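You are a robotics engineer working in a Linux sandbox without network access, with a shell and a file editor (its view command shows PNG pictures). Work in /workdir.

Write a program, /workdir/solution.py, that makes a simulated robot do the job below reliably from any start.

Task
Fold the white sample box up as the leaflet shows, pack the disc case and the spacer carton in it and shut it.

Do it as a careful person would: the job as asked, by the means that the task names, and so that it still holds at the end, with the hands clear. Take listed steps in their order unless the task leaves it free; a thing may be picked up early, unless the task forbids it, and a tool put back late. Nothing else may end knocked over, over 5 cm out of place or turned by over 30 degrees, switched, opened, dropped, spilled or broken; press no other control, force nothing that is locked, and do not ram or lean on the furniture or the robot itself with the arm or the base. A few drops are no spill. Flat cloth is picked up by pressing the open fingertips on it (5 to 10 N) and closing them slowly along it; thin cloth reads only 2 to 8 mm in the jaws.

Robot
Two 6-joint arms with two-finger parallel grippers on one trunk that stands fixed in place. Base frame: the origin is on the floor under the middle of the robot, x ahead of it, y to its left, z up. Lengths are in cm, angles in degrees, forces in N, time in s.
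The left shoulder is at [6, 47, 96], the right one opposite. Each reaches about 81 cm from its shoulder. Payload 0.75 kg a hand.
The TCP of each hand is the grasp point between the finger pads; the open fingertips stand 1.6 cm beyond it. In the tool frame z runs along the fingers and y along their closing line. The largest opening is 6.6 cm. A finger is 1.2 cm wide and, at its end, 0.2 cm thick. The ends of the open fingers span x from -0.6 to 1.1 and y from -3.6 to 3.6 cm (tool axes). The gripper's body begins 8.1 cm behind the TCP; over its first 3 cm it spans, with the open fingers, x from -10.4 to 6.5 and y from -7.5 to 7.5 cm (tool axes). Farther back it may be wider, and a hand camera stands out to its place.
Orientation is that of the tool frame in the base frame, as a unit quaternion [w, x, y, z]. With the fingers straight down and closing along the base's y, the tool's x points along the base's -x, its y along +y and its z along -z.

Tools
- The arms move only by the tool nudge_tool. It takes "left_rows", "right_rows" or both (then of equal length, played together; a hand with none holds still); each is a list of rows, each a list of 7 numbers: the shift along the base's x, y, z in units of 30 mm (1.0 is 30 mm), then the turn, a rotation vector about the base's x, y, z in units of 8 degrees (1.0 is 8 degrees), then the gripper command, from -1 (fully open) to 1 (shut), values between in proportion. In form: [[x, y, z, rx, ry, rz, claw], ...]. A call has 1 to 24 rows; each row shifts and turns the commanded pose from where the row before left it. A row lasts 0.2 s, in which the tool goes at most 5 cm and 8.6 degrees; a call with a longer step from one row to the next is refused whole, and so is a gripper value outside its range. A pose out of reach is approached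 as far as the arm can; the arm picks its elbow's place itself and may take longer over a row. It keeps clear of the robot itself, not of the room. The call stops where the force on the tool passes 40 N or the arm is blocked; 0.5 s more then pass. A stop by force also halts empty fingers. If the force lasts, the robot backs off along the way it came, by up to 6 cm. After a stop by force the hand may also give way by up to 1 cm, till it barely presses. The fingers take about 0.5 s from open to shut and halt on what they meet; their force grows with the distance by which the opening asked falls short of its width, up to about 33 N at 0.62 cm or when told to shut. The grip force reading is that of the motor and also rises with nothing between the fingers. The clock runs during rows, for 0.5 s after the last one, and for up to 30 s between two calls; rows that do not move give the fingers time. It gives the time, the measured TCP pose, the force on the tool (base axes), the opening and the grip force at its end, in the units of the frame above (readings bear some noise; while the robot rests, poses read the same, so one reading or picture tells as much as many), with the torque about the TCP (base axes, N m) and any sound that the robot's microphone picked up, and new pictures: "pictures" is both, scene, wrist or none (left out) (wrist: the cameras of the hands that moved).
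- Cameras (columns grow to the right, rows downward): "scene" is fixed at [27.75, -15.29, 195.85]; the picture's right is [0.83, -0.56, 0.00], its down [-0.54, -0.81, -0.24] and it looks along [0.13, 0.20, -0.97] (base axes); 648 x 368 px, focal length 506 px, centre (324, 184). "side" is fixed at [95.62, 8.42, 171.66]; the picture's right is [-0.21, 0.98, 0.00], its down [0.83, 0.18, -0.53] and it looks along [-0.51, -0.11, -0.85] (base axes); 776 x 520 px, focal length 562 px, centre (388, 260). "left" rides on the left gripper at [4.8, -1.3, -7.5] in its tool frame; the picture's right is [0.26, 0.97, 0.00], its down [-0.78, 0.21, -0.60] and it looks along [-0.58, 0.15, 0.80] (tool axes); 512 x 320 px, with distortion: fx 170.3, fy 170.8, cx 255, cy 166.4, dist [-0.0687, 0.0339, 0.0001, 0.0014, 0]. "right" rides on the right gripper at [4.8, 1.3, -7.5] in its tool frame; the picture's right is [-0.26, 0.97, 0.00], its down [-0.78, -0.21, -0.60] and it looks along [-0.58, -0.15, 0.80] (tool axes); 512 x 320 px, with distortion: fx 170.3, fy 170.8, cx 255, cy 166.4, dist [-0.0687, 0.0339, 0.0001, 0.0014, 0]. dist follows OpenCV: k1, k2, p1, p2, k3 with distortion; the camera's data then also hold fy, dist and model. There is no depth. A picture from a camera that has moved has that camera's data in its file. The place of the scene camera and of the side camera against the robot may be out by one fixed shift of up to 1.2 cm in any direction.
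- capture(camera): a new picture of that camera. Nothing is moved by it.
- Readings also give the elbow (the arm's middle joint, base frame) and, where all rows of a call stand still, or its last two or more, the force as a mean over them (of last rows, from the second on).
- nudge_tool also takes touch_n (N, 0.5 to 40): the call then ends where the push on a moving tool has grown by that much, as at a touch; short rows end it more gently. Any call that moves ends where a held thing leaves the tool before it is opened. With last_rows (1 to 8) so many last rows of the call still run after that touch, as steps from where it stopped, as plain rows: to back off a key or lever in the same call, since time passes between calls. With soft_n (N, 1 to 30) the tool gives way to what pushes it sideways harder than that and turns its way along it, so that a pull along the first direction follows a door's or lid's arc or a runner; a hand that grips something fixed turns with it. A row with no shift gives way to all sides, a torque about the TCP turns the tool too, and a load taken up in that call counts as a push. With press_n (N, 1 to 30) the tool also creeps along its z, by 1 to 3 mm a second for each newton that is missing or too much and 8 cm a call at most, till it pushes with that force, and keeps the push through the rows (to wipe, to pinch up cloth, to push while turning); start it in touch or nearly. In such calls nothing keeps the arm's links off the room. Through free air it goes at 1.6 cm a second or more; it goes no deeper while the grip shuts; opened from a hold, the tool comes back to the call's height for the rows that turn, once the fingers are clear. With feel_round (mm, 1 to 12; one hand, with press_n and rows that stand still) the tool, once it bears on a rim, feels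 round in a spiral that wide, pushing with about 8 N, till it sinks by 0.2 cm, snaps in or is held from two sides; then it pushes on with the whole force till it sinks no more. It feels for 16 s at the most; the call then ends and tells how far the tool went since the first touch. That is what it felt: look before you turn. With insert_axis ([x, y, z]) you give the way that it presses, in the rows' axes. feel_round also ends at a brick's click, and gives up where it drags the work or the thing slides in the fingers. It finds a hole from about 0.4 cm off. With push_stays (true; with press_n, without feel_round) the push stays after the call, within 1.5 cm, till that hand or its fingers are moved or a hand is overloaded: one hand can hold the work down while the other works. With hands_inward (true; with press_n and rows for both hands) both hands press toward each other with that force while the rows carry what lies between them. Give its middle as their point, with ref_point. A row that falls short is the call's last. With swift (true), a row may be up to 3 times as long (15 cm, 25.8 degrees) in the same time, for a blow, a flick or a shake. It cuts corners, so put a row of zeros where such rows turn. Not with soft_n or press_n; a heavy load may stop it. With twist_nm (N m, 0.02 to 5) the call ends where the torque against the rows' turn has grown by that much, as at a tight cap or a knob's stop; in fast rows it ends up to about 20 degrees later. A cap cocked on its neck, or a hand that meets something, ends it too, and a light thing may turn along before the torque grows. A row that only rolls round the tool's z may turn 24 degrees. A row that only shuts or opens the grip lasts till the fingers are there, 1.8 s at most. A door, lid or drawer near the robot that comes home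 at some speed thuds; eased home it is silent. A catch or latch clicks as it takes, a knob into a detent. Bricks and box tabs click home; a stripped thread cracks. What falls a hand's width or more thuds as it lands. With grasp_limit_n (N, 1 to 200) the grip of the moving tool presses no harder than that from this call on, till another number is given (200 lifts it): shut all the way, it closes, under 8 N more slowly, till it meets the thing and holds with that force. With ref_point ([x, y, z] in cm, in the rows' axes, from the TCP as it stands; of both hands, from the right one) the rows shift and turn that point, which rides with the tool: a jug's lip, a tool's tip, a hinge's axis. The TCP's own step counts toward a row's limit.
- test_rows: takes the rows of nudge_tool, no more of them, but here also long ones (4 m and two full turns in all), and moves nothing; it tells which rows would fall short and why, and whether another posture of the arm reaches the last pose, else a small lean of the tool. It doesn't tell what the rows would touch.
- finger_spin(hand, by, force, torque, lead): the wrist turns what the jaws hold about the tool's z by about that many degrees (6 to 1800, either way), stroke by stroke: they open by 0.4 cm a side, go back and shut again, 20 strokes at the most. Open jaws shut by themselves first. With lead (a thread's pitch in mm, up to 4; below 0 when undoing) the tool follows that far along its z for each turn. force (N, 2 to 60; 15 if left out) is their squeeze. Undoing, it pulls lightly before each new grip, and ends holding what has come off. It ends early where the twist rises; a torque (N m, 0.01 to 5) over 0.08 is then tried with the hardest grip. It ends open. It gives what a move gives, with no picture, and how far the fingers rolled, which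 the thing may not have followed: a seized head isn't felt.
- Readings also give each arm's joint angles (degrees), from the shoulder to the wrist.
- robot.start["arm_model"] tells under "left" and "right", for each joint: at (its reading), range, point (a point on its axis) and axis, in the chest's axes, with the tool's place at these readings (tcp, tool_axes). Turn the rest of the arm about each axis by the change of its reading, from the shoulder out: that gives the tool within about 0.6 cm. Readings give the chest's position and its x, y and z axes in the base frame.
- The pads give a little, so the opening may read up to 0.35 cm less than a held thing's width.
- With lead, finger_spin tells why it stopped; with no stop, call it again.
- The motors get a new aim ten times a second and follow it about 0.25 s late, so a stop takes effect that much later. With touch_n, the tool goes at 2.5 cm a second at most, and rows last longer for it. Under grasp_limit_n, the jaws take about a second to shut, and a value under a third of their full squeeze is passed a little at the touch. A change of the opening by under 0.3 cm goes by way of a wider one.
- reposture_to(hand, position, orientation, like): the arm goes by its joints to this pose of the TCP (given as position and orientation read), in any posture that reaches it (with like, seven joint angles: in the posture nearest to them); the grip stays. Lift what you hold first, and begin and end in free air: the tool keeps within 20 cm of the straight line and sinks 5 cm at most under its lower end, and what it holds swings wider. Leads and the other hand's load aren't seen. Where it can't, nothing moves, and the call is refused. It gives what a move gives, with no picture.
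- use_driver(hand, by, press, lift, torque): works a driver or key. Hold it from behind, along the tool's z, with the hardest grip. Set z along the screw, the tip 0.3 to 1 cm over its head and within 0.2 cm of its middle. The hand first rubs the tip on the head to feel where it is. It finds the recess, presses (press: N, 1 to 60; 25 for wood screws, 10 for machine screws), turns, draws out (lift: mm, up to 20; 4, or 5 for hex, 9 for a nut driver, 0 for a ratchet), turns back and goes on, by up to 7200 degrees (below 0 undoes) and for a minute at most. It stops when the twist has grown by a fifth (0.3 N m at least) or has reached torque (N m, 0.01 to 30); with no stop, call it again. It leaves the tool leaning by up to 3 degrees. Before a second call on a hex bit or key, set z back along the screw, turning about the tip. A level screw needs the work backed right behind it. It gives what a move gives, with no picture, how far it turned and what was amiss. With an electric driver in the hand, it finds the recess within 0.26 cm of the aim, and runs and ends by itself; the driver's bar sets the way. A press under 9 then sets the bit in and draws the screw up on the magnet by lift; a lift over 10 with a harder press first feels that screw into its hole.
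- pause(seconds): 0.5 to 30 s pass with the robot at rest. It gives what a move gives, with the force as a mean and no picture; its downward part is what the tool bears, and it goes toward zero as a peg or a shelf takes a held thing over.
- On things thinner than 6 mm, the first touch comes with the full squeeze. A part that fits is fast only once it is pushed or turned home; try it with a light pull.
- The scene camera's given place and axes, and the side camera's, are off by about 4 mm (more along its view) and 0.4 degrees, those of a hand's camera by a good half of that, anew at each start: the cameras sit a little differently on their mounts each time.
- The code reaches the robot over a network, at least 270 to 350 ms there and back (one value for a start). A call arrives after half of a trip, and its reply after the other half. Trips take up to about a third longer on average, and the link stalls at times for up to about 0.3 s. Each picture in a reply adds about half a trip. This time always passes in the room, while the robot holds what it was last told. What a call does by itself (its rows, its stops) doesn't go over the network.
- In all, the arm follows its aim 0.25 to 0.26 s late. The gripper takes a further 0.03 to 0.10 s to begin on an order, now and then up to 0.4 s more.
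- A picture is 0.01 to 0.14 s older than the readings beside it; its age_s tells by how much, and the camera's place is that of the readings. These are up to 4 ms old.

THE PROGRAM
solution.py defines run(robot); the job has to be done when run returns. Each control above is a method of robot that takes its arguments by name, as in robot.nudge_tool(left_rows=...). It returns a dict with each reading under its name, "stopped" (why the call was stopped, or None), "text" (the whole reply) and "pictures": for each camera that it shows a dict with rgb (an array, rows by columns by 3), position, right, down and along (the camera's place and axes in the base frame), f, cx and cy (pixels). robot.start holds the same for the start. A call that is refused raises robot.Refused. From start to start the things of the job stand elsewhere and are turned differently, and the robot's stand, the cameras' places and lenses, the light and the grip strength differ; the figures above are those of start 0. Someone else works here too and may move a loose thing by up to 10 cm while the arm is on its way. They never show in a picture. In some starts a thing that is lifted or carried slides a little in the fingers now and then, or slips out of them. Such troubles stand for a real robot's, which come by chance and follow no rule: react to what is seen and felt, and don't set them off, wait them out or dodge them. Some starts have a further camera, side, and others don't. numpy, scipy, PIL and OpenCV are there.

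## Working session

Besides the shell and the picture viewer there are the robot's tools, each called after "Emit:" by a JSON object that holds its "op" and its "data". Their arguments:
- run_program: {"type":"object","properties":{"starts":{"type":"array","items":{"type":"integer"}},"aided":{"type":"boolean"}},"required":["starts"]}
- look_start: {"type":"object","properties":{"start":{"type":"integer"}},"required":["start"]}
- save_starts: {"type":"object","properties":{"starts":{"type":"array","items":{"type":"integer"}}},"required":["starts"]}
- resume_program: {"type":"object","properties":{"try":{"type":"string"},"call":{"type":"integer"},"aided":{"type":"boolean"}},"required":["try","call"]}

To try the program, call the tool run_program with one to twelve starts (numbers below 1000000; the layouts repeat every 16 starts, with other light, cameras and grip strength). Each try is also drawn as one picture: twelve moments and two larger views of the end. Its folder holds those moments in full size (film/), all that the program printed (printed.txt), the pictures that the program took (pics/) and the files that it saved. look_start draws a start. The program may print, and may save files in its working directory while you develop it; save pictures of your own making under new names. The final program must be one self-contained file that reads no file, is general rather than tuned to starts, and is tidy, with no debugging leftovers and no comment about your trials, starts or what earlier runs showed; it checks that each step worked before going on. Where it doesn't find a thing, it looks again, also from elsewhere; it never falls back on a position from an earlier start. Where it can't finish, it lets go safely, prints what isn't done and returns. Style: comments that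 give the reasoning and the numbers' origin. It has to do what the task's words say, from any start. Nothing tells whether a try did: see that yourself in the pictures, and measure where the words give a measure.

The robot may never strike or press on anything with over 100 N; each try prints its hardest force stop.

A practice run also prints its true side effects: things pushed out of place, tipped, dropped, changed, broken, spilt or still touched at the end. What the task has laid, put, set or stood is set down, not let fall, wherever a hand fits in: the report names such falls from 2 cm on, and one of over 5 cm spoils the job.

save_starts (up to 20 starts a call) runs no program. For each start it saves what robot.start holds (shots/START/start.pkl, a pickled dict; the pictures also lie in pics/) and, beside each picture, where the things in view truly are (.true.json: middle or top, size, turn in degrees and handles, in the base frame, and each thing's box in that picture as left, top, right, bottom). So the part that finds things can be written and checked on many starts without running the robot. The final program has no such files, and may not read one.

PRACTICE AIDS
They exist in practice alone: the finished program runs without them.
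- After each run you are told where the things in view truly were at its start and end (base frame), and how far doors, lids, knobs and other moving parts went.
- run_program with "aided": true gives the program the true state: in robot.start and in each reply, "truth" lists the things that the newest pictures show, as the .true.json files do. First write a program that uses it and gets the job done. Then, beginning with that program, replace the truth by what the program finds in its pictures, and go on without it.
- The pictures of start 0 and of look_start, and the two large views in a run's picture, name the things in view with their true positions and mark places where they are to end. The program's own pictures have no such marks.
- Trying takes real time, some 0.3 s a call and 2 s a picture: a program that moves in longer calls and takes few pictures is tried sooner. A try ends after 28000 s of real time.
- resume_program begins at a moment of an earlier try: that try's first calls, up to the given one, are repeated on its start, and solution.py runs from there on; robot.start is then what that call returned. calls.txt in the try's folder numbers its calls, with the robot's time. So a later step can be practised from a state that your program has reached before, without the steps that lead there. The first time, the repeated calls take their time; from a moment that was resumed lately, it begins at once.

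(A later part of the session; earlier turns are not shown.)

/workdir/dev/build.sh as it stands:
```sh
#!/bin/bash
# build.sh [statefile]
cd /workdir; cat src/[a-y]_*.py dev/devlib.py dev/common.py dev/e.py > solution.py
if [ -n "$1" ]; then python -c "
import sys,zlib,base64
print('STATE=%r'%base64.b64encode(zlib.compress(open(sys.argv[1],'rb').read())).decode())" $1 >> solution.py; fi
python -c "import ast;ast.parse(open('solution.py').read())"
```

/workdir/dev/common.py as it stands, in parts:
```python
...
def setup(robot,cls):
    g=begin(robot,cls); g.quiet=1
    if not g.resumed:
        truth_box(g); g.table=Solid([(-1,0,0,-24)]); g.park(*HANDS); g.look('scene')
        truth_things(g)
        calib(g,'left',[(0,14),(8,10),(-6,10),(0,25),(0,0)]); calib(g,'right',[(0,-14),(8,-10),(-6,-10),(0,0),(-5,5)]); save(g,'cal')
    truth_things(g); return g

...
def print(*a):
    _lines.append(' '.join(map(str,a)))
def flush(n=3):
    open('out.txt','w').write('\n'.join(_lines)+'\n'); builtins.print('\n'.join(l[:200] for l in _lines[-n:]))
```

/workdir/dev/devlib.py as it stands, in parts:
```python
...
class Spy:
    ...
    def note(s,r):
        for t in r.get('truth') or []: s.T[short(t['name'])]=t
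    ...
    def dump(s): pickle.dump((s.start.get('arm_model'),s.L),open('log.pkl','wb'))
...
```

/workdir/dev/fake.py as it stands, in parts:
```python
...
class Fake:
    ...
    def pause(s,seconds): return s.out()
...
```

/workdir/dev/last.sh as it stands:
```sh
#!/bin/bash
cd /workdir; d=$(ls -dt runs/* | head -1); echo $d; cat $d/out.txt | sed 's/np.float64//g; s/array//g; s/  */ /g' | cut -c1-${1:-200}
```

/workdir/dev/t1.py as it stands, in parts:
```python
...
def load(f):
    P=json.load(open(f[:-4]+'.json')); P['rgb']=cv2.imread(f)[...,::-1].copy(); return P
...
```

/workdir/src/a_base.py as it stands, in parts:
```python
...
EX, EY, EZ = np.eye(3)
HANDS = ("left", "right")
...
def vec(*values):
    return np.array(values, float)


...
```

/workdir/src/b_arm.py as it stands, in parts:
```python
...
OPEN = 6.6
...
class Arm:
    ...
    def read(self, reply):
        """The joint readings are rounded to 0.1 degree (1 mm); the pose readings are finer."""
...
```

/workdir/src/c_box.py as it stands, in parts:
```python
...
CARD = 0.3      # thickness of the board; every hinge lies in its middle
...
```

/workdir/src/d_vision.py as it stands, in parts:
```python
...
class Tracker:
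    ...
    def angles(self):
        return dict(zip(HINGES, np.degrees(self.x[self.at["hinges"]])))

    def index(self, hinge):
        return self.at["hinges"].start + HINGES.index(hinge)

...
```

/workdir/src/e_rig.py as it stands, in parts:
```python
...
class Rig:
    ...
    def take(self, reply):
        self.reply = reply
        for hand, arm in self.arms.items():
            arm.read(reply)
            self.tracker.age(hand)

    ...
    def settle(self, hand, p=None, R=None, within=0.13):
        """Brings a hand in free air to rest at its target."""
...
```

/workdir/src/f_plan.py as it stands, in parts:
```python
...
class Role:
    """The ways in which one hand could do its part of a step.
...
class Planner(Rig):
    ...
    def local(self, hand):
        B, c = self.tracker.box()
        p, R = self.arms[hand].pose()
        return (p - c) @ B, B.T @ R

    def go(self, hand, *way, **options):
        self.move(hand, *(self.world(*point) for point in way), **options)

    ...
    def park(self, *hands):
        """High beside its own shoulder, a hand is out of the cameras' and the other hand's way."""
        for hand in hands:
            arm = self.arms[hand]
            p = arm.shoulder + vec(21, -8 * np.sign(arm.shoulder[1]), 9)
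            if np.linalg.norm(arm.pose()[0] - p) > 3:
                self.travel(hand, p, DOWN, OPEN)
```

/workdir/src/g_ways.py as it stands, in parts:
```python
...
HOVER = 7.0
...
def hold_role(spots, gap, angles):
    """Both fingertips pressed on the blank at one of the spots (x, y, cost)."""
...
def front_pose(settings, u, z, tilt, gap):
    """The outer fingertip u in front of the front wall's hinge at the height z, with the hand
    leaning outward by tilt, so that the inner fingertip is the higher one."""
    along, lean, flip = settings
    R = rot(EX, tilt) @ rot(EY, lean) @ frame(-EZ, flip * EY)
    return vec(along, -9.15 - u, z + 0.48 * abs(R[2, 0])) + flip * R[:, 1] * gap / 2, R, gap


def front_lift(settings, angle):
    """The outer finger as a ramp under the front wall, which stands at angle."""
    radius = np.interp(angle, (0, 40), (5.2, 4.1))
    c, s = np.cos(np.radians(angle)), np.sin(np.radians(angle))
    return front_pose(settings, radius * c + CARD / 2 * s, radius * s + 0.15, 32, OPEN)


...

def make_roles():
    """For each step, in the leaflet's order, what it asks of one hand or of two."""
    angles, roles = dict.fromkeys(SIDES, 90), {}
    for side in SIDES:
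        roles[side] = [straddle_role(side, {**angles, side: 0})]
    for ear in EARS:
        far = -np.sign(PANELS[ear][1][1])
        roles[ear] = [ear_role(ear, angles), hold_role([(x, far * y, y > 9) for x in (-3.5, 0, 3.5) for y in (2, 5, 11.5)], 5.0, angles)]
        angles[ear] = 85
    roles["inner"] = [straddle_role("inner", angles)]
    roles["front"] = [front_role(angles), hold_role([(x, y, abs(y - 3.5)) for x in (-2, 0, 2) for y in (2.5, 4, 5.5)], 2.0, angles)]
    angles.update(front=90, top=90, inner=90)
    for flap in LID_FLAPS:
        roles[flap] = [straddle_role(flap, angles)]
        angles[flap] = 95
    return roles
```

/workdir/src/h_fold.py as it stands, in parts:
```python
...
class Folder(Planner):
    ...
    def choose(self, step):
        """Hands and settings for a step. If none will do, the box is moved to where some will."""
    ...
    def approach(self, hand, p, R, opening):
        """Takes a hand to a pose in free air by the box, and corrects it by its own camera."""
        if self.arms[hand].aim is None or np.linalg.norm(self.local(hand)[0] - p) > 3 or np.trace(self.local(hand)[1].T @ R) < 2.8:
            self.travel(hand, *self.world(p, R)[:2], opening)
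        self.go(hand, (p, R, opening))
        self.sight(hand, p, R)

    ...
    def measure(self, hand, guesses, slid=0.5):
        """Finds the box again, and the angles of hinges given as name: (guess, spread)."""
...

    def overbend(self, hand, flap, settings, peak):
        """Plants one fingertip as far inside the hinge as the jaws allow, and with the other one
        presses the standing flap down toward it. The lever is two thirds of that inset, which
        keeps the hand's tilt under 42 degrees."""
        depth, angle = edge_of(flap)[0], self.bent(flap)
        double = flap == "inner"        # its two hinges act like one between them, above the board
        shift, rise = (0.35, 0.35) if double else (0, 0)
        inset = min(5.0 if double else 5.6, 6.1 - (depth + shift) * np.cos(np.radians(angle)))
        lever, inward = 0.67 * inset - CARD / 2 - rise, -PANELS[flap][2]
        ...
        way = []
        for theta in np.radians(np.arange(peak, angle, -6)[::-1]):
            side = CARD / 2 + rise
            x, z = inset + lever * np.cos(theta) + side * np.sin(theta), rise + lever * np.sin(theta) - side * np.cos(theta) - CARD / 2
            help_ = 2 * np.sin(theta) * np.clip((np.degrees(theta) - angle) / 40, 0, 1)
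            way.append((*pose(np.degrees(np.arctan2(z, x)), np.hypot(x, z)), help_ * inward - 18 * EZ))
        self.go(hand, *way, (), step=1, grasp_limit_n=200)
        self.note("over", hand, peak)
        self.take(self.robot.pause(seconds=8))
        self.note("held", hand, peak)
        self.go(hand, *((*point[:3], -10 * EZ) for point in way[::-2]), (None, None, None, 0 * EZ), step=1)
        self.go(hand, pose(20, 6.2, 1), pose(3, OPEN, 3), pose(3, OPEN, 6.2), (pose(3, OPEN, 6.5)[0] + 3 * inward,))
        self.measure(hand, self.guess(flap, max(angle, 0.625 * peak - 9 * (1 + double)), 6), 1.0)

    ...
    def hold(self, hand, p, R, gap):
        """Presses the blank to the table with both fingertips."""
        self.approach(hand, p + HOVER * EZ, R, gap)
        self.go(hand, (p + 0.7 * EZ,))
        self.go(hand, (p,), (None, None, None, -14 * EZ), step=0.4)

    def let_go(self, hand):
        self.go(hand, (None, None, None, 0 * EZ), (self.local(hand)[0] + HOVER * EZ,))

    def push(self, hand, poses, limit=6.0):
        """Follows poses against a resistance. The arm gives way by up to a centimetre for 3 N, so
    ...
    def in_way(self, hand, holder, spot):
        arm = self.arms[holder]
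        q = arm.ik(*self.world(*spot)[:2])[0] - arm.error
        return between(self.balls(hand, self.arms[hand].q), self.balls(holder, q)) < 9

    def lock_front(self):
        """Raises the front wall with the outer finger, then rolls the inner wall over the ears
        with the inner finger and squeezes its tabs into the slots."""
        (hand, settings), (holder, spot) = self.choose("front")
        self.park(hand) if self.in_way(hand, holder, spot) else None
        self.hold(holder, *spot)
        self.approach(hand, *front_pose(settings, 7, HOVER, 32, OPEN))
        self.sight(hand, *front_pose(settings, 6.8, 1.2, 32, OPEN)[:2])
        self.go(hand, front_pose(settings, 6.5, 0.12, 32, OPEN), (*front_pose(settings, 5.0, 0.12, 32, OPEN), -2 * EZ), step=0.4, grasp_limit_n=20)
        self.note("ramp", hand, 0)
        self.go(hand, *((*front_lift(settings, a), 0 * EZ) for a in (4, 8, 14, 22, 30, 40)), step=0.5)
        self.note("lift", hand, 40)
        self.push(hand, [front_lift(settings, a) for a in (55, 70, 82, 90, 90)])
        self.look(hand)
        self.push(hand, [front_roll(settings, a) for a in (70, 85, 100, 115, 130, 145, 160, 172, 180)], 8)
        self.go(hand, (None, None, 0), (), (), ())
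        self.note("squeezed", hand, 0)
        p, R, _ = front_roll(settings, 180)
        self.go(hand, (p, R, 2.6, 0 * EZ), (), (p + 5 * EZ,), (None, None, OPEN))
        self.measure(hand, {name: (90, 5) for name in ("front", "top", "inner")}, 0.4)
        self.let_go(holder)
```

```bash
cd /workdir; python - <<'EOF'
import re
s=open('src/g_ways.py').read()
a=s.index('def front_lift'); b=s.index('def make_roles')
s=s[:a]+'''def spoke(radius, angle, side=0.0):
    """A point (u, z) on the front wall's outer face, or side farther out, when it stands at angle."""
    c, s = np.cos(np.radians(angle)), np.sin(np.radians(angle))
    return radius * vec(c, s) + (CARD / 2 + side) * vec(s, -c) + vec(0, CARD / 2)


def front_pinch(settings, angle, lift=0.0):
    """The shut fingers on the standing inner wall, which is a handle on the front wall."""
    tilt = np.radians(0.45 * angle)
    u, z = spoke(5.78, angle, -CARD / 2) + 2.7 * vec(-np.sin(tilt), np.cos(tilt))
    return front_pose(settings, u, z + lift, -np.degrees(tilt), 0)


def front_lift(settings, angle):
    """The outer finger as a ramp under the front wall. Its face stands at 63 degrees, so up to
    that angle it carries the wall's end, and from there on the fingertip does."""
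    u, z = spoke(4.2, angle) if angle > 63 else spoke(5.9, angle) - np.interp(angle, (10, 45), (0.6, 1.7)) * vec(0.45, 0.89)
    return front_pose(settings, u, max(z, 0.35), 32, OPEN)


def front_roll(settings, angle):
    """The outer fingertip on the upright front wall, and the inner one on the inner wall when
    that has been rolled over by angle (180: home). The two hinges act like one between them."""
    c, s = np.cos(np.radians(angle)), np.sin(np.radians(angle))
    lever = np.interp(angle, (110, 150), (3.4, 4.0))
    u, z = np.interp(angle, (140, 180), (-0.2, -0.69)) - lever * s + CARD / 2 * c, 5.7 + lever * c + CARD / 2 * s
    tilt = np.radians(np.interp(angle, (75, 85, 110, 130), (32, 27, 14, 0)))
    gap = (CARD / 2 - u) / np.cos(tilt)
    return front_pose(settings, CARD / 2, z - gap * np.sin(tilt), np.degrees(tilt), gap)


def front_settings():
    """Only in the middle can the inner finger pass between the ears."""
    return [(abs(lean) / 8, (0, lean, flip)) for lean in (0, -10, 10, -20, 20) for flip in (1, -1)]


def raise_role(angles):
    return Role([(cost, s, [front_pinch(s, 0, 5), front_pinch(s, 0), front_pinch(s, 25), front_pinch(s, 50)])
                 for cost, s in front_settings()], angles)


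def front_role(angles):
    return Role([(cost, s, [front_pose(s, 7, HOVER, 32, OPEN), front_pose(s, 7, 0.4, 32, OPEN), front_lift(s, 45), front_lift(s, 90),
                            front_roll(s, 120), front_roll(s, 180), front_pose(s, 1, HOVER, 0, 3)]) for cost, s in front_settings()], angles)


'''+s[b:]
s=s.replace('''    roles["front"] = [front_role(angles), hold_role([(x, y, abs(y - 3.5)) for x in (-2, 0, 2) for y in (2.5, 4, 5.5)], 2.0, angles)]
''','''    on_floor = hold_role([(x, y, abs(y - 3.5)) for x in (-2, 0, 2) for y in (2.5, 4, 5.5)], 2.0, angles)
    roles["raise"] = [raise_role(angles), on_floor]
    roles["front"] = [front_role(angles), on_floor]
''')
open('src/g_ways.py','w').write(s)
s=open('src/h_fold.py').read()
a=s.index('    def lock_front')
s=s[:a]+'''    def brace(self, step):
        """Chooses both hands for a step and has the second one hold the floor down."""
        (hand, settings), (holder, spot) = self.choose(step)
        if not self.arms[holder].load.any() or np.linalg.norm(self.local(holder)[0] - spot[0]) > 1 or np.trace(self.local(holder)[1].T @ spot[1]) < 2.9:
            for each in HANDS:
                if self.arms[each].load.any():
                    self.let_go(each)
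            if self.in_way(hand, holder, spot):
                self.park(hand)
            self.hold(holder, *spot)
        return hand, settings

    def raise_front(self):
        """Lifts the front wall by the inner wall, so that it stays ajar and a fingertip gets under it."""
        hand, settings = self.brace("raise")
        angle = self.tracker.angles()["front"]
        self.approach(hand, *front_pinch(settings, angle, 4.5)[:2], 4)
        self.go(hand, (*front_pinch(settings, angle)[:2], 4), (None, None, 0), (), (), (), grasp_limit_n=20)
        self.note("pinched", hand, 0)
        self.go(hand, *(front_pinch(settings, a) for a in np.arange(angle, 51, 5)), step=0.5)
        self.note("raised", hand, 50)
        self.take(self.robot.pause(seconds=4))
        self.go(hand, *(front_pinch(settings, a) for a in (40, 30, 22)), (None, None, 4), (), (*front_pinch(settings, 22, 4.5)[:2], OPEN))
        self.measure(hand, {"front": (20, 5), "inner": (self.tracker.angles()["inner"] - 5, 5)}, 0.2)

    def lock_front(self):
        """Raises the front wall with the outer finger, then rolls the inner wall over the ears
        with the inner finger and squeezes its tabs into the slots."""
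        hand, settings = self.brace("front")
        angle = self.tracker.angles()["front"]
        u, z = spoke(5.9, angle)
        self.approach(hand, *front_pose(settings, u + 1.2, z + HOVER, 32, OPEN))
        self.go(hand, front_pose(settings, u + 1.2, max(z - 0.8, 0.5), 32, OPEN))
        self.settle(hand)
        self.note("beside", hand, 0)
        self.go(hand, *(front_lift(settings, a) for a in np.arange(angle - 5, 70, 6)), step=0.7, grasp_limit_n=25)
        self.note("lift", hand, 70)
        self.push(hand, [front_lift(settings, a) for a in (78, 86, 92, 92)], 4)
        self.push(hand, [front_roll(settings, a) for a in (75, 85, 100, 115, 130, 145, 160, 172, 180)], 4)
        self.go(hand, (None, None, 0), (), (), ())
        self.note("squeezed", hand, 0)
        self.go(hand, (None, None, None, -15 * EZ), (), ())
        self.note("pressed", hand, 0)
        p, R, _ = front_roll(settings, 180)
        self.go(hand, (p, R, None, 0 * EZ), (p, R, 2.6), (), (p + 6 * EZ,), (None, None, OPEN))
        self.measure(hand, {name: (90, 5) for name in ("front", "top", "inner")}, 0.4)
'''
open('src/h_fold.py','w').write(s)
EOF
cat > dev/e.py <<'EOF'
def run(robot):
    g=setup(robot,Folder)
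    try:
        g.raise_front(); g.lock_front()
    except Failed as e: print('FAILED',e)
    finally: g.robot.dump(); flush(1)
EOF
dev/build.sh runs/043_start5/state_547.pkl
```

```text
(no output)
```

Emit:
{"op": "resume_program", "data": {"try": "runs/043_start5", "call": 547, "aided": true}}

```text
start 5: the program ran to its end; ended at 1285 s after 38 calls; force stops 1, the hardest at 40 N; side effects: flatbox is still touched; flatbox roll is still touched; flatbox inner is still touched; picture: runs/044_start5/film.png
truly, at the start (base frame, cm): white sample box middle [38.2, -2.6, 74.1], turned -1.0 degrees; disc case middle [33.4, -30.8, 75.1], turned -81.0 degrees; white sample box inside top [38.2, -2.4, 74.3], turned -1.0 degrees; spacer carton middle [51.9, -30.3, 75.1], turned -156.0 degrees; white sample box inner wall middle [38.0, -20.0, 74.1], turned to -0.0 degrees (shut 90.0, open 0.0); white sample box wall top middle [38.0, -17.2, 74.1], turned to -0.0 degrees (shut 90.0, open 0.0); white sample box left back ear middle [26.6, 9.2, 74.1], turned to 0.0 degrees (shut 90.0, open 0.0); white sample box left side middle [26.5, -2.4, 74.1], turned to 0.0 degrees (shut 90.0, open 0.0); white sample box front wall middle [38.1, -14.3, 74.1], turned to -0.0 degrees (shut 90.0, open 0.0); white sample box back wall middle [38.3, 9.2, 74.1], turned to -0.0 degrees (shut 90.0, open 0.0); white sample box right front ear middle [49.8, -14.4, 74.1], turned to -0.0 degrees (shut 90.0, open 0.0); white sample box left lid wing middle [27.7, 20.8, 74.1], turned to 0.0 degrees (shut 90.0, open 0.0); white sample box left front ear middle [26.4, -14.2, 74.1], turned to -0.0 degrees (shut 90.0, open 0.0); white sample box lid middle [38.4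, 20.4, 74.1], turned to 0.0 degrees (shut 90.0, open 0.0); white sample box right back ear middle [50.0, 9.0, 74.1], turned to 0.0 degrees (shut 90.0, open 0.0); white sample box right side middle [49.9, -2.7, 74.1], turned to 0.0 degrees (shut 90.0, open 0.0)
truly, at the end (base frame, cm): white sample box middle [44.5, 6.2, 74.1], turned 5.0 degrees; disc case middle [33.4, -30.8, 75.1], turned -81.0 degrees; white sample box inside top [44.5, 6.3, 74.3], turned 5.0 degrees; spacer carton middle [51.9, -30.3, 75.1], turned -156.0 degrees; white sample box inner wall middle [45.0, -0.1, 79.8], turned to 85.8 degrees (shut 90.0, open 0.0); white sample box wall top middle [45.2, -2.6, 79.6], turned to 3.5 degrees (shut 90.0, open 0.0); white sample box front wall middle [45.2, -2.8, 76.7], turned to 93.7 degrees (shut 90.0, open 0.0); white sample box right back ear middle [50.6, 16.1, 77.2], turned to 78.5 degrees (shut 90.0, open 0.0); white sample box back wall middle [43.5, 17.8, 74.1], turned to 0.0 degrees (shut 90.0, open 0.0); white sample box right front ear middle [52.0, -1.1, 77.2], turned to 108.8 degrees (shut 90.0, open 0.0); white sample box left front ear middle [38.2, -2.2, 77.2], turned to 109.9 degrees (shut 90.0, open 0.0); white sample box right side middle [54.1, 6.9, 76.7], turned to 78.6 degrees (shut 90.0, open 0.0); white sample box left side middle [34.9, 5.4, 76.7], turned to 78.6 degrees (shut 90.0, open 0.0); white sample box lid middle [42.6, 29.0, 74.1], turned to -0.0 degrees (shut 90.0, open 0.0); white sample box right lid wing middle [53.3, 30.2, 74.2], turned to 0.2 degrees (shut 90.0, open 0.0); leaflet middle [67.7, -2.9, 87.3], turned -91.0 degrees
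truly, parts that move: white sample box inner wall turns from 90 (shut) to 0 (open) degrees: -0 at the start, -0 to 155 on the way, 85.8 at the end; white sample box wall top turns from 90 (shut) to 0 (open) degrees: -0 at the start, -0.7 to 11.8 on the way, 3.5 at the end; white sample box left back ear turns from 90 (shut) to 0 (open) degrees: 0 at the start, 0 to 99.6 on the way, 98.2 at the end; white sample box left side turns from 90 (shut) to 0 (open) degrees: 0 at the start, 0 to 78.6 on the way, 78.6 at the end; white sample box front wall turns from 90 (shut) to 0 (open) degrees: -0 at the start, -0 to 94.3 on the way, 93.7 at the end; white sample box back wall turns from 90 (shut) to 0 (open) degrees: -0 at the start, -2.4 to 0.4 on the way, 0 at the end; white sample box right front ear turns from 90 (shut) to 0 (open) degrees: -0 at the start, -0 to 109.6 on the way, 108.8 at the end; white sample box left lid wing turns from 90 (shut) to 0 (open) degrees: 0 at the start, 0 to 0.3 on the way, 0.2 at the end
FAILED stopped in row 3 (right hand): the force on the tool passed its limit at 40 N (the readings are from after the stop); the commanded pose is now the measured one
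```

```bash
cd /workdir; dev/last.sh 220
```

```text
runs/044_start5
#547 chose ('right', (0, -20, -1)) ('left', (([2. , 4. , 0.45]), ([0. , 0.31, 0.95]), ([-1., 0., 0.])))
 #562 pinched 0.0 gap 0.21 g21 F [-2. -2. -1.] miss [-0.13 -0.13 -0.37] inner=90 LBE=98 LS=75 RFE=81 LFE=82 RBE=78 RS=73
 #563 raised 50.0 gap 0.21 g21 F [-2. -2. -4.] miss [-0.07 -0.27 -0.48] inner=65 LBE=98 LS=75 front=47 RFE=81 LFE=82 RBE=78 RS=73
#566 measured front guess 20 seen 21.6+-1.3 true 23.8; inner guess 88 seen 77.2+-2.1 true 75.1; fit 0.85 110 box off [-0.31 0.79] 0.2
#566 chose ('right', (0, -10, 1)) ('left', (([2. , 4. , 0.45]), ([0. , 0.31, 0.95]), ([-1., 0., 0.])))
 #573 beside 0.0 gap 6.58 g0 F [-1. -1. -0.] miss [0.08 0.02 0.02] inner=75 LBE=98 LS=75 front=24 RFE=81 LFE=82 RBE=78 RS=73
 #574 lift 70.0 gap 6.60 g1 F [-2. -4. -3.] miss [ 0.48 -0.78 -0.25] inner=76 LBE=98 LS=75 front=56 RFE=81 LFE=82 RBE=78 RS=73
 #575 push 3.9 gap 6.60 g0 F [-1. -3. -2.] miss [ 0.59 -0.61 -0.23] inner=76 LBE=98 LS=75 front=71 RFE=83 LFE=83 RBE=78 RS=73
 #576 push 4.0 gap 6.60 g0 F [ 1. -4. -2.] miss [ 0.56 -0.47 -0.1 ] inner=76 LBE=98 LS=75 front=82 RFE=87 LFE=87 RBE=78 RS=73
 #577 push 3.9 gap 6.60 g0 F [ 3. -2. -0.] miss [ 0.45 -0.35 -0.05] inner=76 LBE=98 LS=75 front=90 RFE=96 LFE=94 RBE=78 RS=74
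 #578 push 4.0 gap 6.60 g1 F [ 2. -3. -2.] miss [ 0.3 -0.3 -0.07] inner=76 LBE=98 LS=75 front=90 RFE=97 LFE=95 RBE=78 RS=74
 #579 push 4.0 gap 4.30 g1 F [ 2. -3. 2.] miss [-0.16 0.25 0. ] inner=77 LBE=98 LS=75 front=94 RFE=105 LFE=105 RBE=78 RS=75
 #580 push 3.5 gap 4.28 g0 F [ 1. -4. 2.] miss [-0.1 0.24 0.46] inner=75 top=2 LBE=98 LS=75 front=94 RFE=106 LFE=106 RBE=78 RS=75
 #581 push 3.8 gap 4.05 g3 F [-2. -5. 11.] miss [-0.07 0.38 1.06] inner=77 top=4 LBE=98 LS=76 front=94 RFE=107 LFE=107 RBE=78 RS=76
 #582 push 4.0 gap 3.91 g9 F [-2. -5. 13.] miss [0.05 0.57 1.74] inner=80 top=4 LBE=98 LS=77 front=94 RFE=108 LFE=108 RBE=78 RS=77
 #583 push 4.0 gap 3.73 g10 F [-5. -4. 16.] miss [0.11 0.84 2.54] inner=80 top=7 LBE=98 LS=78 front=94 RFE=109 LFE=109 RBE=78 RS=78
 #584 push 4.0 gap 3.01 g8 F [-15. -14. 27.] miss [0.16 0.74 3.39] inner=80 top=8 LBE=98 LS=78 front=94 RFE=110 LFE=110 RBE=78 RS=78
 #585 stopped in row 3 (right hand): the force on the tool passed its limit at 40 N (the readings are from after the stop); the commanded pose is now the measured one
FAILED stopped in row 3 (right hand): the force on the tool passed its limit at 40 N (the readings are from after the stop); the commanded pose is now the measured one
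```

```bash
cd /workdir; python - <<'EOF'
s=open('src/g_ways.py').read()
a=s.index('def front_roll'); b=s.index('def front_settings')
s=s[:a]+'''def front_roll(settings, angle):
    """The outer fingertip on the front wall, and the inner one on the inner wall when that has
    been rolled over by angle (180: home). The two hinges act like one between them. The front
    wall is kept short of upright at first, lest it get between sides that still lean outward."""
    front, lever = np.interp(angle, (130, 165), (84, 90)), np.interp(angle, (110, 150), (3.4, 4.0))
    c, s = np.cos(np.radians(angle)), np.sin(np.radians(angle))
    inner = spoke(5.55, front, -np.interp(angle, (140, 180), (0.35, 0.84))) + lever * vec(-s, c) + CARD / 2 * vec(c, s)
    tilt = np.interp(angle, (75, 85, 110, 130), (32, 27, 14, 0))
    u, z = spoke(inner[1] + (inner[0] - 0.5) * np.tan(np.radians(tilt)), front)
    gap = (u - inner[0]) / np.cos(np.radians(tilt))
    return front_pose(settings, u, inner[1] - gap * np.sin(np.radians(tilt)), tilt, gap)


'''+s[b:]
s=s.replace("tilt = np.radians(0.45 * angle)","tilt = np.radians(0.75 * angle)").replace("front_pinch(s, 25), front_pinch(s, 50)","front_pinch(s, 20), front_pinch(s, 42)")
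open('src/g_ways.py','w').write(s)
s=open('src/h_fold.py').read()
s=s.replace("np.arange(angle, 51, 5)), step=0.5)","np.linspace(angle, 42, 8)), step=0.5)").replace("for a in (40, 30, 22)), (None, None, 4), (), (*front_pinch(settings, 22, 4.5)","for a in (34, 26, 18)), (None, None, 4), (), (*front_pinch(settings, 18, 4.5)")
s=s.replace("(78, 86, 92, 92)], 4)","(76, 82, 84, 84)], 4)").replace("(75, 85, 100, 115, 130, 145, 160, 172, 180)","(70, 85, 100, 110, 120, 130, 140, 150, 160, 170, 180)")
open('src/h_fold.py','w').write(s)
EOF
dev/build.sh runs/043_start5/state_547.pkl
```

```text
(no output)
```

Emit:
{"op": "resume_program", "data": {"try": "runs/043_start5", "call": 547, "aided": true}}

```text
start 5: the program ran to its end; ended at 1318 s after 55 calls; force stops 1, the hardest at 42 N; side effects: flatbox is still touched; flatbox roll is still touched; flatbox inner is still touched; picture: runs/045_start5/film.png
truly, at the start (base frame, cm): white sample box middle [38.2, -2.6, 74.1], turned -1.0 degrees; disc case middle [33.4, -30.8, 75.1], turned -81.0 degrees; white sample box inside top [38.2, -2.4, 74.3], turned -1.0 degrees; spacer carton middle [51.9, -30.3, 75.1], turned -156.0 degrees; white sample box inner wall middle [38.0, -20.0, 74.1], turned to -0.0 degrees (shut 90.0, open 0.0); white sample box wall top middle [38.0, -17.2, 74.1], turned to -0.0 degrees (shut 90.0, open 0.0); white sample box left back ear middle [26.6, 9.2, 74.1], turned to 0.0 degrees (shut 90.0, open 0.0); white sample box left side middle [26.5, -2.4, 74.1], turned to 0.0 degrees (shut 90.0, open 0.0); white sample box front wall middle [38.1, -14.3, 74.1], turned to -0.0 degrees (shut 90.0, open 0.0); white sample box back wall middle [38.3, 9.2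, 74.1], turned to -0.0 degrees (shut 90.0, open 0.0); white sample box right front ear middle [49.8, -14.4, 74.1], turned to -0.0 degrees (shut 90.0, open 0.0); white sample box left lid wing middle [27.7, 20.8, 74.1], turned to 0.0 degrees (shut 90.0, open 0.0); white sample box left front ear middle [26.4, -14.2, 74.1], turned to -0.0 degrees (shut 90.0, open 0.0); white sample box lid middle [38.4, 20.4, 74.1], turned to 0.0 degrees (shut 90.0, open 0.0); white sample box right back ear middle [50.0, 9.0, 74.1], turned to 0.0 degrees (shut 90.0, open 0.0); white sample box right side middle [49.9, -2.7, 74.1], turned to 0.0 degrees (shut 90.0, open 0.0)
truly, at the end (base frame, cm): white sample box middle [44.3, 3.2, 74.1], turned 5.0 degrees; disc case middle [33.4, -30.8, 75.1], turned -81.0 degrees; white sample box inside top [44.3, 3.3, 74.3], turned 5.0 degrees; spacer carton middle [51.9, -30.3, 75.1], turned -156.0 degrees; white sample box inner wall middle [44.8, -3.1, 79.8], turned to 85.6 degrees (shut 90.0, open 0.0); white sample box wall top middle [45.0, -5.6, 79.6], turned to 3.5 degrees (shut 90.0, open 0.0); white sample box front wall middle [45.0, -5.8, 76.7], turned to 93.4 degrees (shut 90.0, open 0.0); white sample box right back ear middle [50.4, 13.1, 77.2], turned to 78.4 degrees (shut 90.0, open 0.0); white sample box back wall middle [43.3, 14.9, 74.1], turned to 0.0 degrees (shut 90.0, open 0.0); white sample box left front ear middle [37.9, -5.1, 77.2], turned to 111.3 degrees (shut 90.0, open 0.0); white sample box left back ear middle [36.7, 11.0, 77.2], turned to 98.2 degrees (shut 90.0, open 0.0); white sample box right side middle [53.9, 3.9, 76.7], turned to 78.5 degrees (shut 90.0, open 0.0); white sample box left side middle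 [34.6, 2.4, 76.7], turned to 78.3 degrees (shut 90.0, open 0.0); white sample box lid middle [42.4, 26.0, 74.1], turned to -0.0 degrees (shut 90.0, open 0.0); white sample box right lid wing middle [53.1, 27.2, 74.2], turned to 0.2 degrees (shut 90.0, open 0.0); leaflet middle [67.7, -2.9, 87.3], turned -91.0 degrees
truly, parts that move: white sample box inner wall turns from 90 (shut) to 0 (open) degrees: -0 at the start, -0 to 92.7 on the way, 85.6 at the end; white sample box wall top turns from 90 (shut) to 0 (open) degrees: -0 at the start, -0.7 to 6.1 on the way, 3.5 at the end; white sample box left back ear turns from 90 (shut) to 0 (open) degrees: 0 at the start, 0 to 98.3 on the way, 98.2 at the end; white sample box left side turns from 90 (shut) to 0 (open) degrees: 0 at the start, 0 to 78.6 on the way, 78.3 at the end; white sample box front wall turns from 90 (shut) to 0 (open) degrees: -0 at the start, -0 to 94.5 on the way, 93.4 at the end; white sample box back wall turns from 90 (shut) to 0 (open) degrees: -0 at the start, -2.2 to 0.6 on the way, 0 at the end; white sample box right front ear turns from 90 (shut) to 0 (open) degrees: -0 at the start, -0 to 114.7 on the way, 109.1 at the end; white sample box left lid wing turns from 90 (shut) to 0 (open) degrees: 0 at the start, 0 to 0.2 on the way, 0.2 at the end
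FAILED stopped in row 3 (right hand): the force on the tool passed its limit at 42 N (the readings are from after the stop); the commanded pose is now the measured one
```

```bash
cd /workdir; dev/last.sh 220
```

```text
runs/045_start5
 #556 drawn 5.0 gap 0.18 g33 F [ 1. 1. -2.] miss [ 0.12 -0.02 -0.11] inner=93 top=1 LBE=98 LS=72 back=-2 RFE=81 LFE=82 lid=1 RBE=78 RS=73
#559 measured left side guess 72 seen 68.3+-0.5 true 71.8; fit 0.81 194 box off [-0.23 0.59] 1.4
#559 chose ('right', (0, -20, -1)) ('left', (([2. , 4. , 0.45]), ([0. , 0.31, 0.95]), ([-1., 0., 0.])))
 #575 pinched 0.0 gap 0.21 g21 F [-1. -0. -2.] miss [-0.11 -0.1 -0.46] inner=90 LBE=98 LS=72 RFE=81 LFE=82 RBE=78 RS=73
 #576 raised 50.0 gap 0.21 g21 F [-1. -1. -3.] miss [-0.06 -0.24 -0.32] inner=80 top=1 LBE=98 LS=72 front=41 RFE=81 LFE=82 RBE=78 RS=73
#579 measured front guess 20 seen 20.4+-1.1 true 19.8; inner guess 88 seen 80.0+-1.8 true 79.5; fit 0.83 100 box off [-0.31 0.6 ] 0.4
#579 chose ('right', (0, -10, 1)) ('left', (([2. , 4. , 0.45]), ([0. , 0.31, 0.95]), ([-1., 0., 0.])))
 #588 beside 0.0 gap 6.60 g0 F [-1. -0. -0.] miss [-0.05 -0.09 -0.05] inner=80 top=1 LBE=98 LS=72 front=20 RFE=81 LFE=82 RBE=78 RS=73
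 #589 lift 70.0 gap 6.60 g0 F [-1. -3. -2.] miss [ 0.55 -0.83 -0.23] inner=80 top=1 LBE=98 LS=72 front=58 RFE=81 LFE=82 RBE=78 RS=73
 #590 push 3.3 gap 6.60 g0 F [-1. -5. -2.] miss [ 0.53 -0.75 -0.11] inner=80 top=1 LBE=98 LS=72 front=66 RFE=81 LFE=82 RBE=78 RS=73
 #591 push 4.0 gap 6.60 g0 F [-1. -4. -1.] miss [ 0.49 -0.59 -0.02] inner=80 top=1 LBE=98 LS=72 front=74 RFE=84 LFE=84 RBE=78 RS=73
 #592 push 4.0 gap 6.60 g0 F [-1. -4. 0.] miss [ 0.47 -0.42 -0. ] inner=80 top=1 LBE=98 LS=72 front=78 RFE=86 LFE=85 RBE=78 RS=73
 #593 push 4.0 gap 6.60 g0 F [ 2. -4. -2.] miss [ 0.28 -0.32 0.01] inner=80 top=1 LBE=98 LS=72 front=80 RFE=86 LFE=87 RBE=78 RS=73
 #594 push 4.0 gap 4.05 g0 F [ 2. -2. -1.] miss [-0.2 0.35 -0.02] inner=79 LBE=98 LS=73 front=88 RFE=94 LFE=97 RBE=78 RS=75
 #595 push 2.8 gap 4.07 g2 F [ 1. -1. 1.] miss [-0.19 0.6 0.54] inner=79 LBE=98 LS=74 front=92 RFE=100 LFE=104 RBE=78 RS=75
 #596 push 4.0 gap 3.86 g4 F [-0. -0. 5.] miss [-0.18 0.78 1.17] inner=80 top=1 LBE=98 LS=75 front=93 RFE=102 LFE=106 RBE=78 RS=76
 #597 push 4.0 gap 3.61 g4 F [-2. 1. 11.] miss [-0.06 0.8 1.55] inner=81 top=3 LBE=98 LS=76 front=93 RFE=103 LFE=107 RBE=78 RS=77
 #598 push 4.0 gap 3.52 g7 F [-5. -2. 13.] miss [-0.04 0.89 2.02] inner=83 top=4 LBE=98 LS=77 front=93 RFE=104 LFE=108 RBE=78 RS=78
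 #599 push 4.0 gap 3.43 g11 F [-3. -1. 16.] miss [-0.03 1.03 2.52] inner=84 top=5 LBE=98 LS=78 front=93 RFE=104 LFE=108 RBE=78 RS=78
 #600 push 4.0 gap 2.81 g3 F [-9. -6. 22.] miss [0.19 0.92 3.12] inner=85 top=4 LBE=98 LS=78 front=94 RFE=110 LFE=110 RBE=78 RS=78
 #601 push 4.0 gap 2.60 g4 F [-13. -9. 27.] miss [0.22 0.94 3.64] inner=82 top=6 LBE=98 LS=79 front=94 RFE=115 LFE=113 RBE=78 RS=78
 #602 stopped in row 3 (right hand): the force on the tool passed its limit at 42 N (the readings are from after the stop); the commanded pose is now the measured one
FAILED stopped in row 3 (right hand): the force on the tool passed its limit at 42 N (the readings are from after the stop); the commanded pose is now the measured one
```

```bash
cd /workdir; grep -v "gap [0-9.]* g" runs/042_start5/out.txt | sed 's/np.float64//g; s/array//g; s/  */ /g' | cut -c1-150 | head -40; grep -E "over|held" runs/042_start5/out.txt | cut -c1-150
```

```text
===== left side
#241 chose ('left', ((7.0), 0, 1))
#259 measured left side guess 66 seen 62.4+-0.6 true 62.6; fit 1.04 146 box off [-0.27 0.53] 0.7
#259 chose ('left', ((7.0), 0, 1))
#270 measured left side guess 87 seen 85.0+-0.6 true 85.3; fit 0.98 169 box off [-0.31 0.55] 0.6
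STATE left_side call 270
===== left back ear
#270 chose ('left', (([-0., -0., 1.]), ([-0.87, 0.5 , 0. ]))) ('right', (([ 0. , -11.5 , 0.45]), ([-0. , -0.31, 0.95]), ([ 1., -0., 0.])))
#291 measured left back ear guess 84 seen 91.7+-0.8 true 18.8; left side guess 85 seen 85.5+-0.7 true 85.3; fit 0.85 110 box off [-0.55 1.17] 1.8
#301 measured left back ear guess 84 seen 90.8+-0.8 true 99.8; left side guess 85 seen 86.5+-1.0 true 63.8; fit 0.96 128 box off [-0.48 1.02] 1.1
STATE left_back_ear call 302
===== right back ear
#312 measured right side guess 83 seen 80.6+-0.5 true 81.3; fit 0.95 167 box off [-0.28 0.53] 0.7
#312 chose ('left', (([-0.26, 0. , 0.97]), ([-0.84, -0.5 , -0.22]))) ('right', (([ -3.5 , -11.5 , 0.45]), ([ 0.15, -0.27, 0.95]), ([0.87, 0.5 , 0. ]))
#328 measured right back ear guess 84 seen 75.3+-1.3 true 79.8; right side guess 81 seen 76.7+-0.5 true 77.7; fit 1.05 117 box off [-0.46 0.59] 1.2
STATE right_back_ear call 329
===== left front ear
#329 chose ('right', (([ 0.33, -0.33, 0.88]), ([0.06, 0.94, 0.33]))) ('left', (([3.5, 5. , 0.3]), ([-0., -0., 1.]), ([-1., 0., 0.])))
#347 measured left front ear guess 84 seen 85.9+-1.4 true 82.4; left side guess 71 seen 66.4+-0.4 true 66.1; fit 0.95 148 box off [-0.46 0.53] 0.8
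STATE left_front_ear call 348
===== right front ear
#348 chose ('right', (([-0. , -0.47, 0.88]), ([-0. , -0.88, -0.47]))) ('left', (([-3.5, 5. , 0.3]), ([-0., -0., 1.]), ([-1., 0., 0.])))
#365 measured right front ear guess 84 seen 82.6+-1.0 true 82.0; right side guess 77 seen 73.5+-0.4 true 73.2; fit 0.94 204 box off [-0.41 0.46] 0.9
STATE right_front_ear call 366
===== inner
#368 chose ('left', (-2.2, 0, -1))
#387 measured top guess 7 seen 3.5+-3.3 true 0.3; inner guess 10 seen 7.1+-3.9 true 11.4; fit 0.87 119 box off [-0.02 0.3 ] 0.6
#387 chose ('left', (-2.2, 0, -1))
#403 measured top guess 10 seen 6.2+-3.3 true 0.5; inner guess 14 seen 12.6+-3.8 true 18.9; fit 0.91 117 box off [-0.24 0.43] 0.9
#403 chose ('left', (-2.2, 0, -1))
#421 measured top guess 11 seen 8.6+-3.3 true 0.5; inner guess 17 seen 17.4+-3.7 true 26.0; fit 0.85 111 box off [-0.35 0.37] 0.4
#421 chose ('left', (-2.2, 0, -1))
 #433 stopped in row 4 (left hand): the held thing left the tool; the commanded pose is now the measured one
FAILED the arm was stopped: stopped in row 4 (left hand): the held thing left the tool; the commanded pose is now the measured one
   #265 over 153.6 gap 2.14 g6 F [-4.  1. 21.] miss [-0.11 -0.03  0.23] LBE=-9 LS=141 RFE=-7 LFE=-9 RBE=-7 RS=84
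   #266 held 153.6 gap 2.12 g6 F [-4. -0. 18.] miss [-0.07 -0.    0.14] LBE=-17 LS=144 RFE=-7 LFE=-17 RBE=-7 RS=84
   #433 stopped in row 4 (left hand): the held thing left the tool; the commanded pose is now the measured one
FAILED the arm was stopped: stopped in row 4 (left hand): the held thing left the tool; the commanded pose is now the measured one
```

```bash
cd /workdir; sed -i 's/def overbend(self, hand, flap, settings, peak):/def overbend(self, hand, flap, settings, peak, seconds=8):/; s/self.take(self.robot.pause(seconds=8))/self.take(self.robot.pause(seconds=seconds))/' src/h_fold.py
cat > dev/e.py <<'EOF'
def run(robot):
    g=setup(robot,Folder)
    try:
        f='left side'; (h,s),=g.choose(f)
        for peak,sec in ((153,30),(153,30),(165,8),(178,8),(178,30)):
            g.overbend(h,f,s,peak,sec)
    except Failed as e: print('FAILED',e)
    finally: g.robot.dump(); flush(1)
EOF
dev/build.sh runs/042_start5/state_left_side.pkl
```

```text
(no output)
```

Emit:
{"op": "resume_program", "data": {"try": "runs/042_start5", "call": 270, "aided": true}}

```text
start 5: the program ran to its end; ended at 628 s after 6 calls; force stops 0; side effects: flatbox left side is still touched; picture: runs/046_start5/film.png
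truly, at the start (base frame, cm): white sample box middle [38.2, -2.6, 74.1], turned -1.0 degrees; disc case middle [33.4, -30.8, 75.1], turned -81.0 degrees; white sample box inside top [38.2, -2.4, 74.3], turned -1.0 degrees; spacer carton middle [51.9, -30.3, 75.1], turned -156.0 degrees; white sample box inner wall middle [38.0, -20.0, 74.1], turned to -0.0 degrees (shut 90.0, open 0.0); white sample box wall top middle [38.0, -17.2, 74.1], turned to -0.0 degrees (shut 90.0, open 0.0); white sample box left back ear middle [26.6, 9.2, 74.1], turned to 0.0 degrees (shut 90.0, open 0.0); white sample box left side middle [26.5, -2.4, 74.1], turned to 0.0 degrees (shut 90.0, open 0.0); white sample box front wall middle [38.1, -14.3, 74.1], turned to -0.0 degrees (shut 90.0, open 0.0); white sample box back wall middle [38.3, 9.2, 74.1], turned to -0.0 degrees (shut 90.0, open 0.0); white sample box right front ear middle [49.8, -14.4, 74.1], turned to -0.0 degrees (shut 90.0, open 0.0); white sample box left lid wing middle [27.7, 20.8, 74.1], turned to 0.0 degrees (shut 90.0, open 0.0); white sample box left front ear middle [26.4, -14.2, 74.1], turned to -0.0 degrees (shut 90.0, open 0.0); white sample box lid middle [38.4, 20.4, 74.1], turned to 0.0 degrees (shut 90.0, open 0.0); white sample box right back ear middle [50.0, 9.0, 74.1], turned to 0.0 degrees (shut 90.0, open 0.0); white sample box right side middle [49.9, -2.7, 74.1], turned to 0.0 degrees (shut 90.0, open 0.0)
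truly, at the end (base frame, cm): white sample box middle [42.1, 9.6, 74.1], turned -13.0 degrees; disc case middle [33.4, -30.8, 75.1], turned -81.0 degrees; white sample box inside top [42.1, 9.8, 74.3], turned -13.0 degrees; spacer carton middle [51.9, -30.3, 75.1], turned -156.0 degrees; white sample box left back ear middle [37.4, 22.7, 76.1], turned to -6.7 degrees (shut 90.0, open 0.0); white sample box back wall middle [44.7, 21.0, 74.1], turned to 0.0 degrees (shut 90.0, open 0.0); white sample box left side middle [35.0, 11.3, 75.9], turned to 136.4 degrees (shut 90.0, open 0.0); white sample box right back ear middle [54.2, 18.8, 76.6], turned to -6.8 degrees (shut 90.0, open 0.0); white sample box right side middle [51.2, 7.5, 76.7], turned to 84.0 degrees (shut 90.0, open 0.0); white sample box lid middle [47.2, 31.9, 74.1], turned to -0.0 degrees (shut 90.0, open 0.0); white sample box left lid wing middle [36.9, 34.7, 74.2], turned to 0.0 degrees (shut 90.0, open 0.0); white sample box left front ear middle [32.1, -0.1, 76.2], turned to -6.6 degrees (shut 90.0, open 0.0); white sample box front wall middle [39.4, -1.8, 74.2], turned to 0.1 degrees (shut 90.0, open 0.0); white sample box right lid wing middle [57.7, 29.9, 74.2], turned to 0.2 degrees (shut 90.0, open 0.0); white sample box wall top middle [38.8, -4.6, 74.2], turned to -0.1 degrees (shut 90.0, open 0.0); white sample box right front ear middle [48.9, -4.0, 76.7], turned to -6.6 degrees (shut 90.0, open 0.0)
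truly, parts that move: white sample box inner wall turns from 90 (shut) to 0 (open) degrees: -0 at the start, -0 to -0 on the way, -0 at the end; white sample box wall top turns from 90 (shut) to 0 (open) degrees: -0 at the start, -0.1 to -0 on the way, -0.1 at the end; white sample box left back ear turns from 90 (shut) to 0 (open) degrees: 0 at the start, -17.4 to 0.1 on the way, -6.7 at the end; white sample box left side turns from 90 (shut) to 0 (open) degrees: 0 at the start, 0 to 143.9 on the way, 136.4 at the end; white sample box front wall turns from 90 (shut) to 0 (open) degrees: -0 at the start, -0 to 0.3 on the way, 0.1 at the end; white sample box back wall turns from 90 (shut) to 0 (open) degrees: -0 at the start, -0 to 0.3 on the way, 0 at the end; white sample box right front ear turns from 90 (shut) to 0 (open) degrees: -0 at the start, -6.6 to -0 on the way, -6.6 at the end; white sample box left lid wing turns from 90 (shut) to 0 (open) degrees: 0 at the start, 0 to 0 on the way, 0 at the end
FAILED stopped in row 20 (left hand): the held thing left the tool; the commanded pose is now the measured one
```

```bash
cd /workdir; dev/last.sh 170
```

```text
runs/046_start5
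#270 chose ('left', ((7.0), 0, 1))
 #276 stopped in row 20 (left hand): the held thing left the tool; the commanded pose is now the measured one
FAILED stopped in row 20 (left hand): the held thing left the tool; the commanded pose is now the measured one
```

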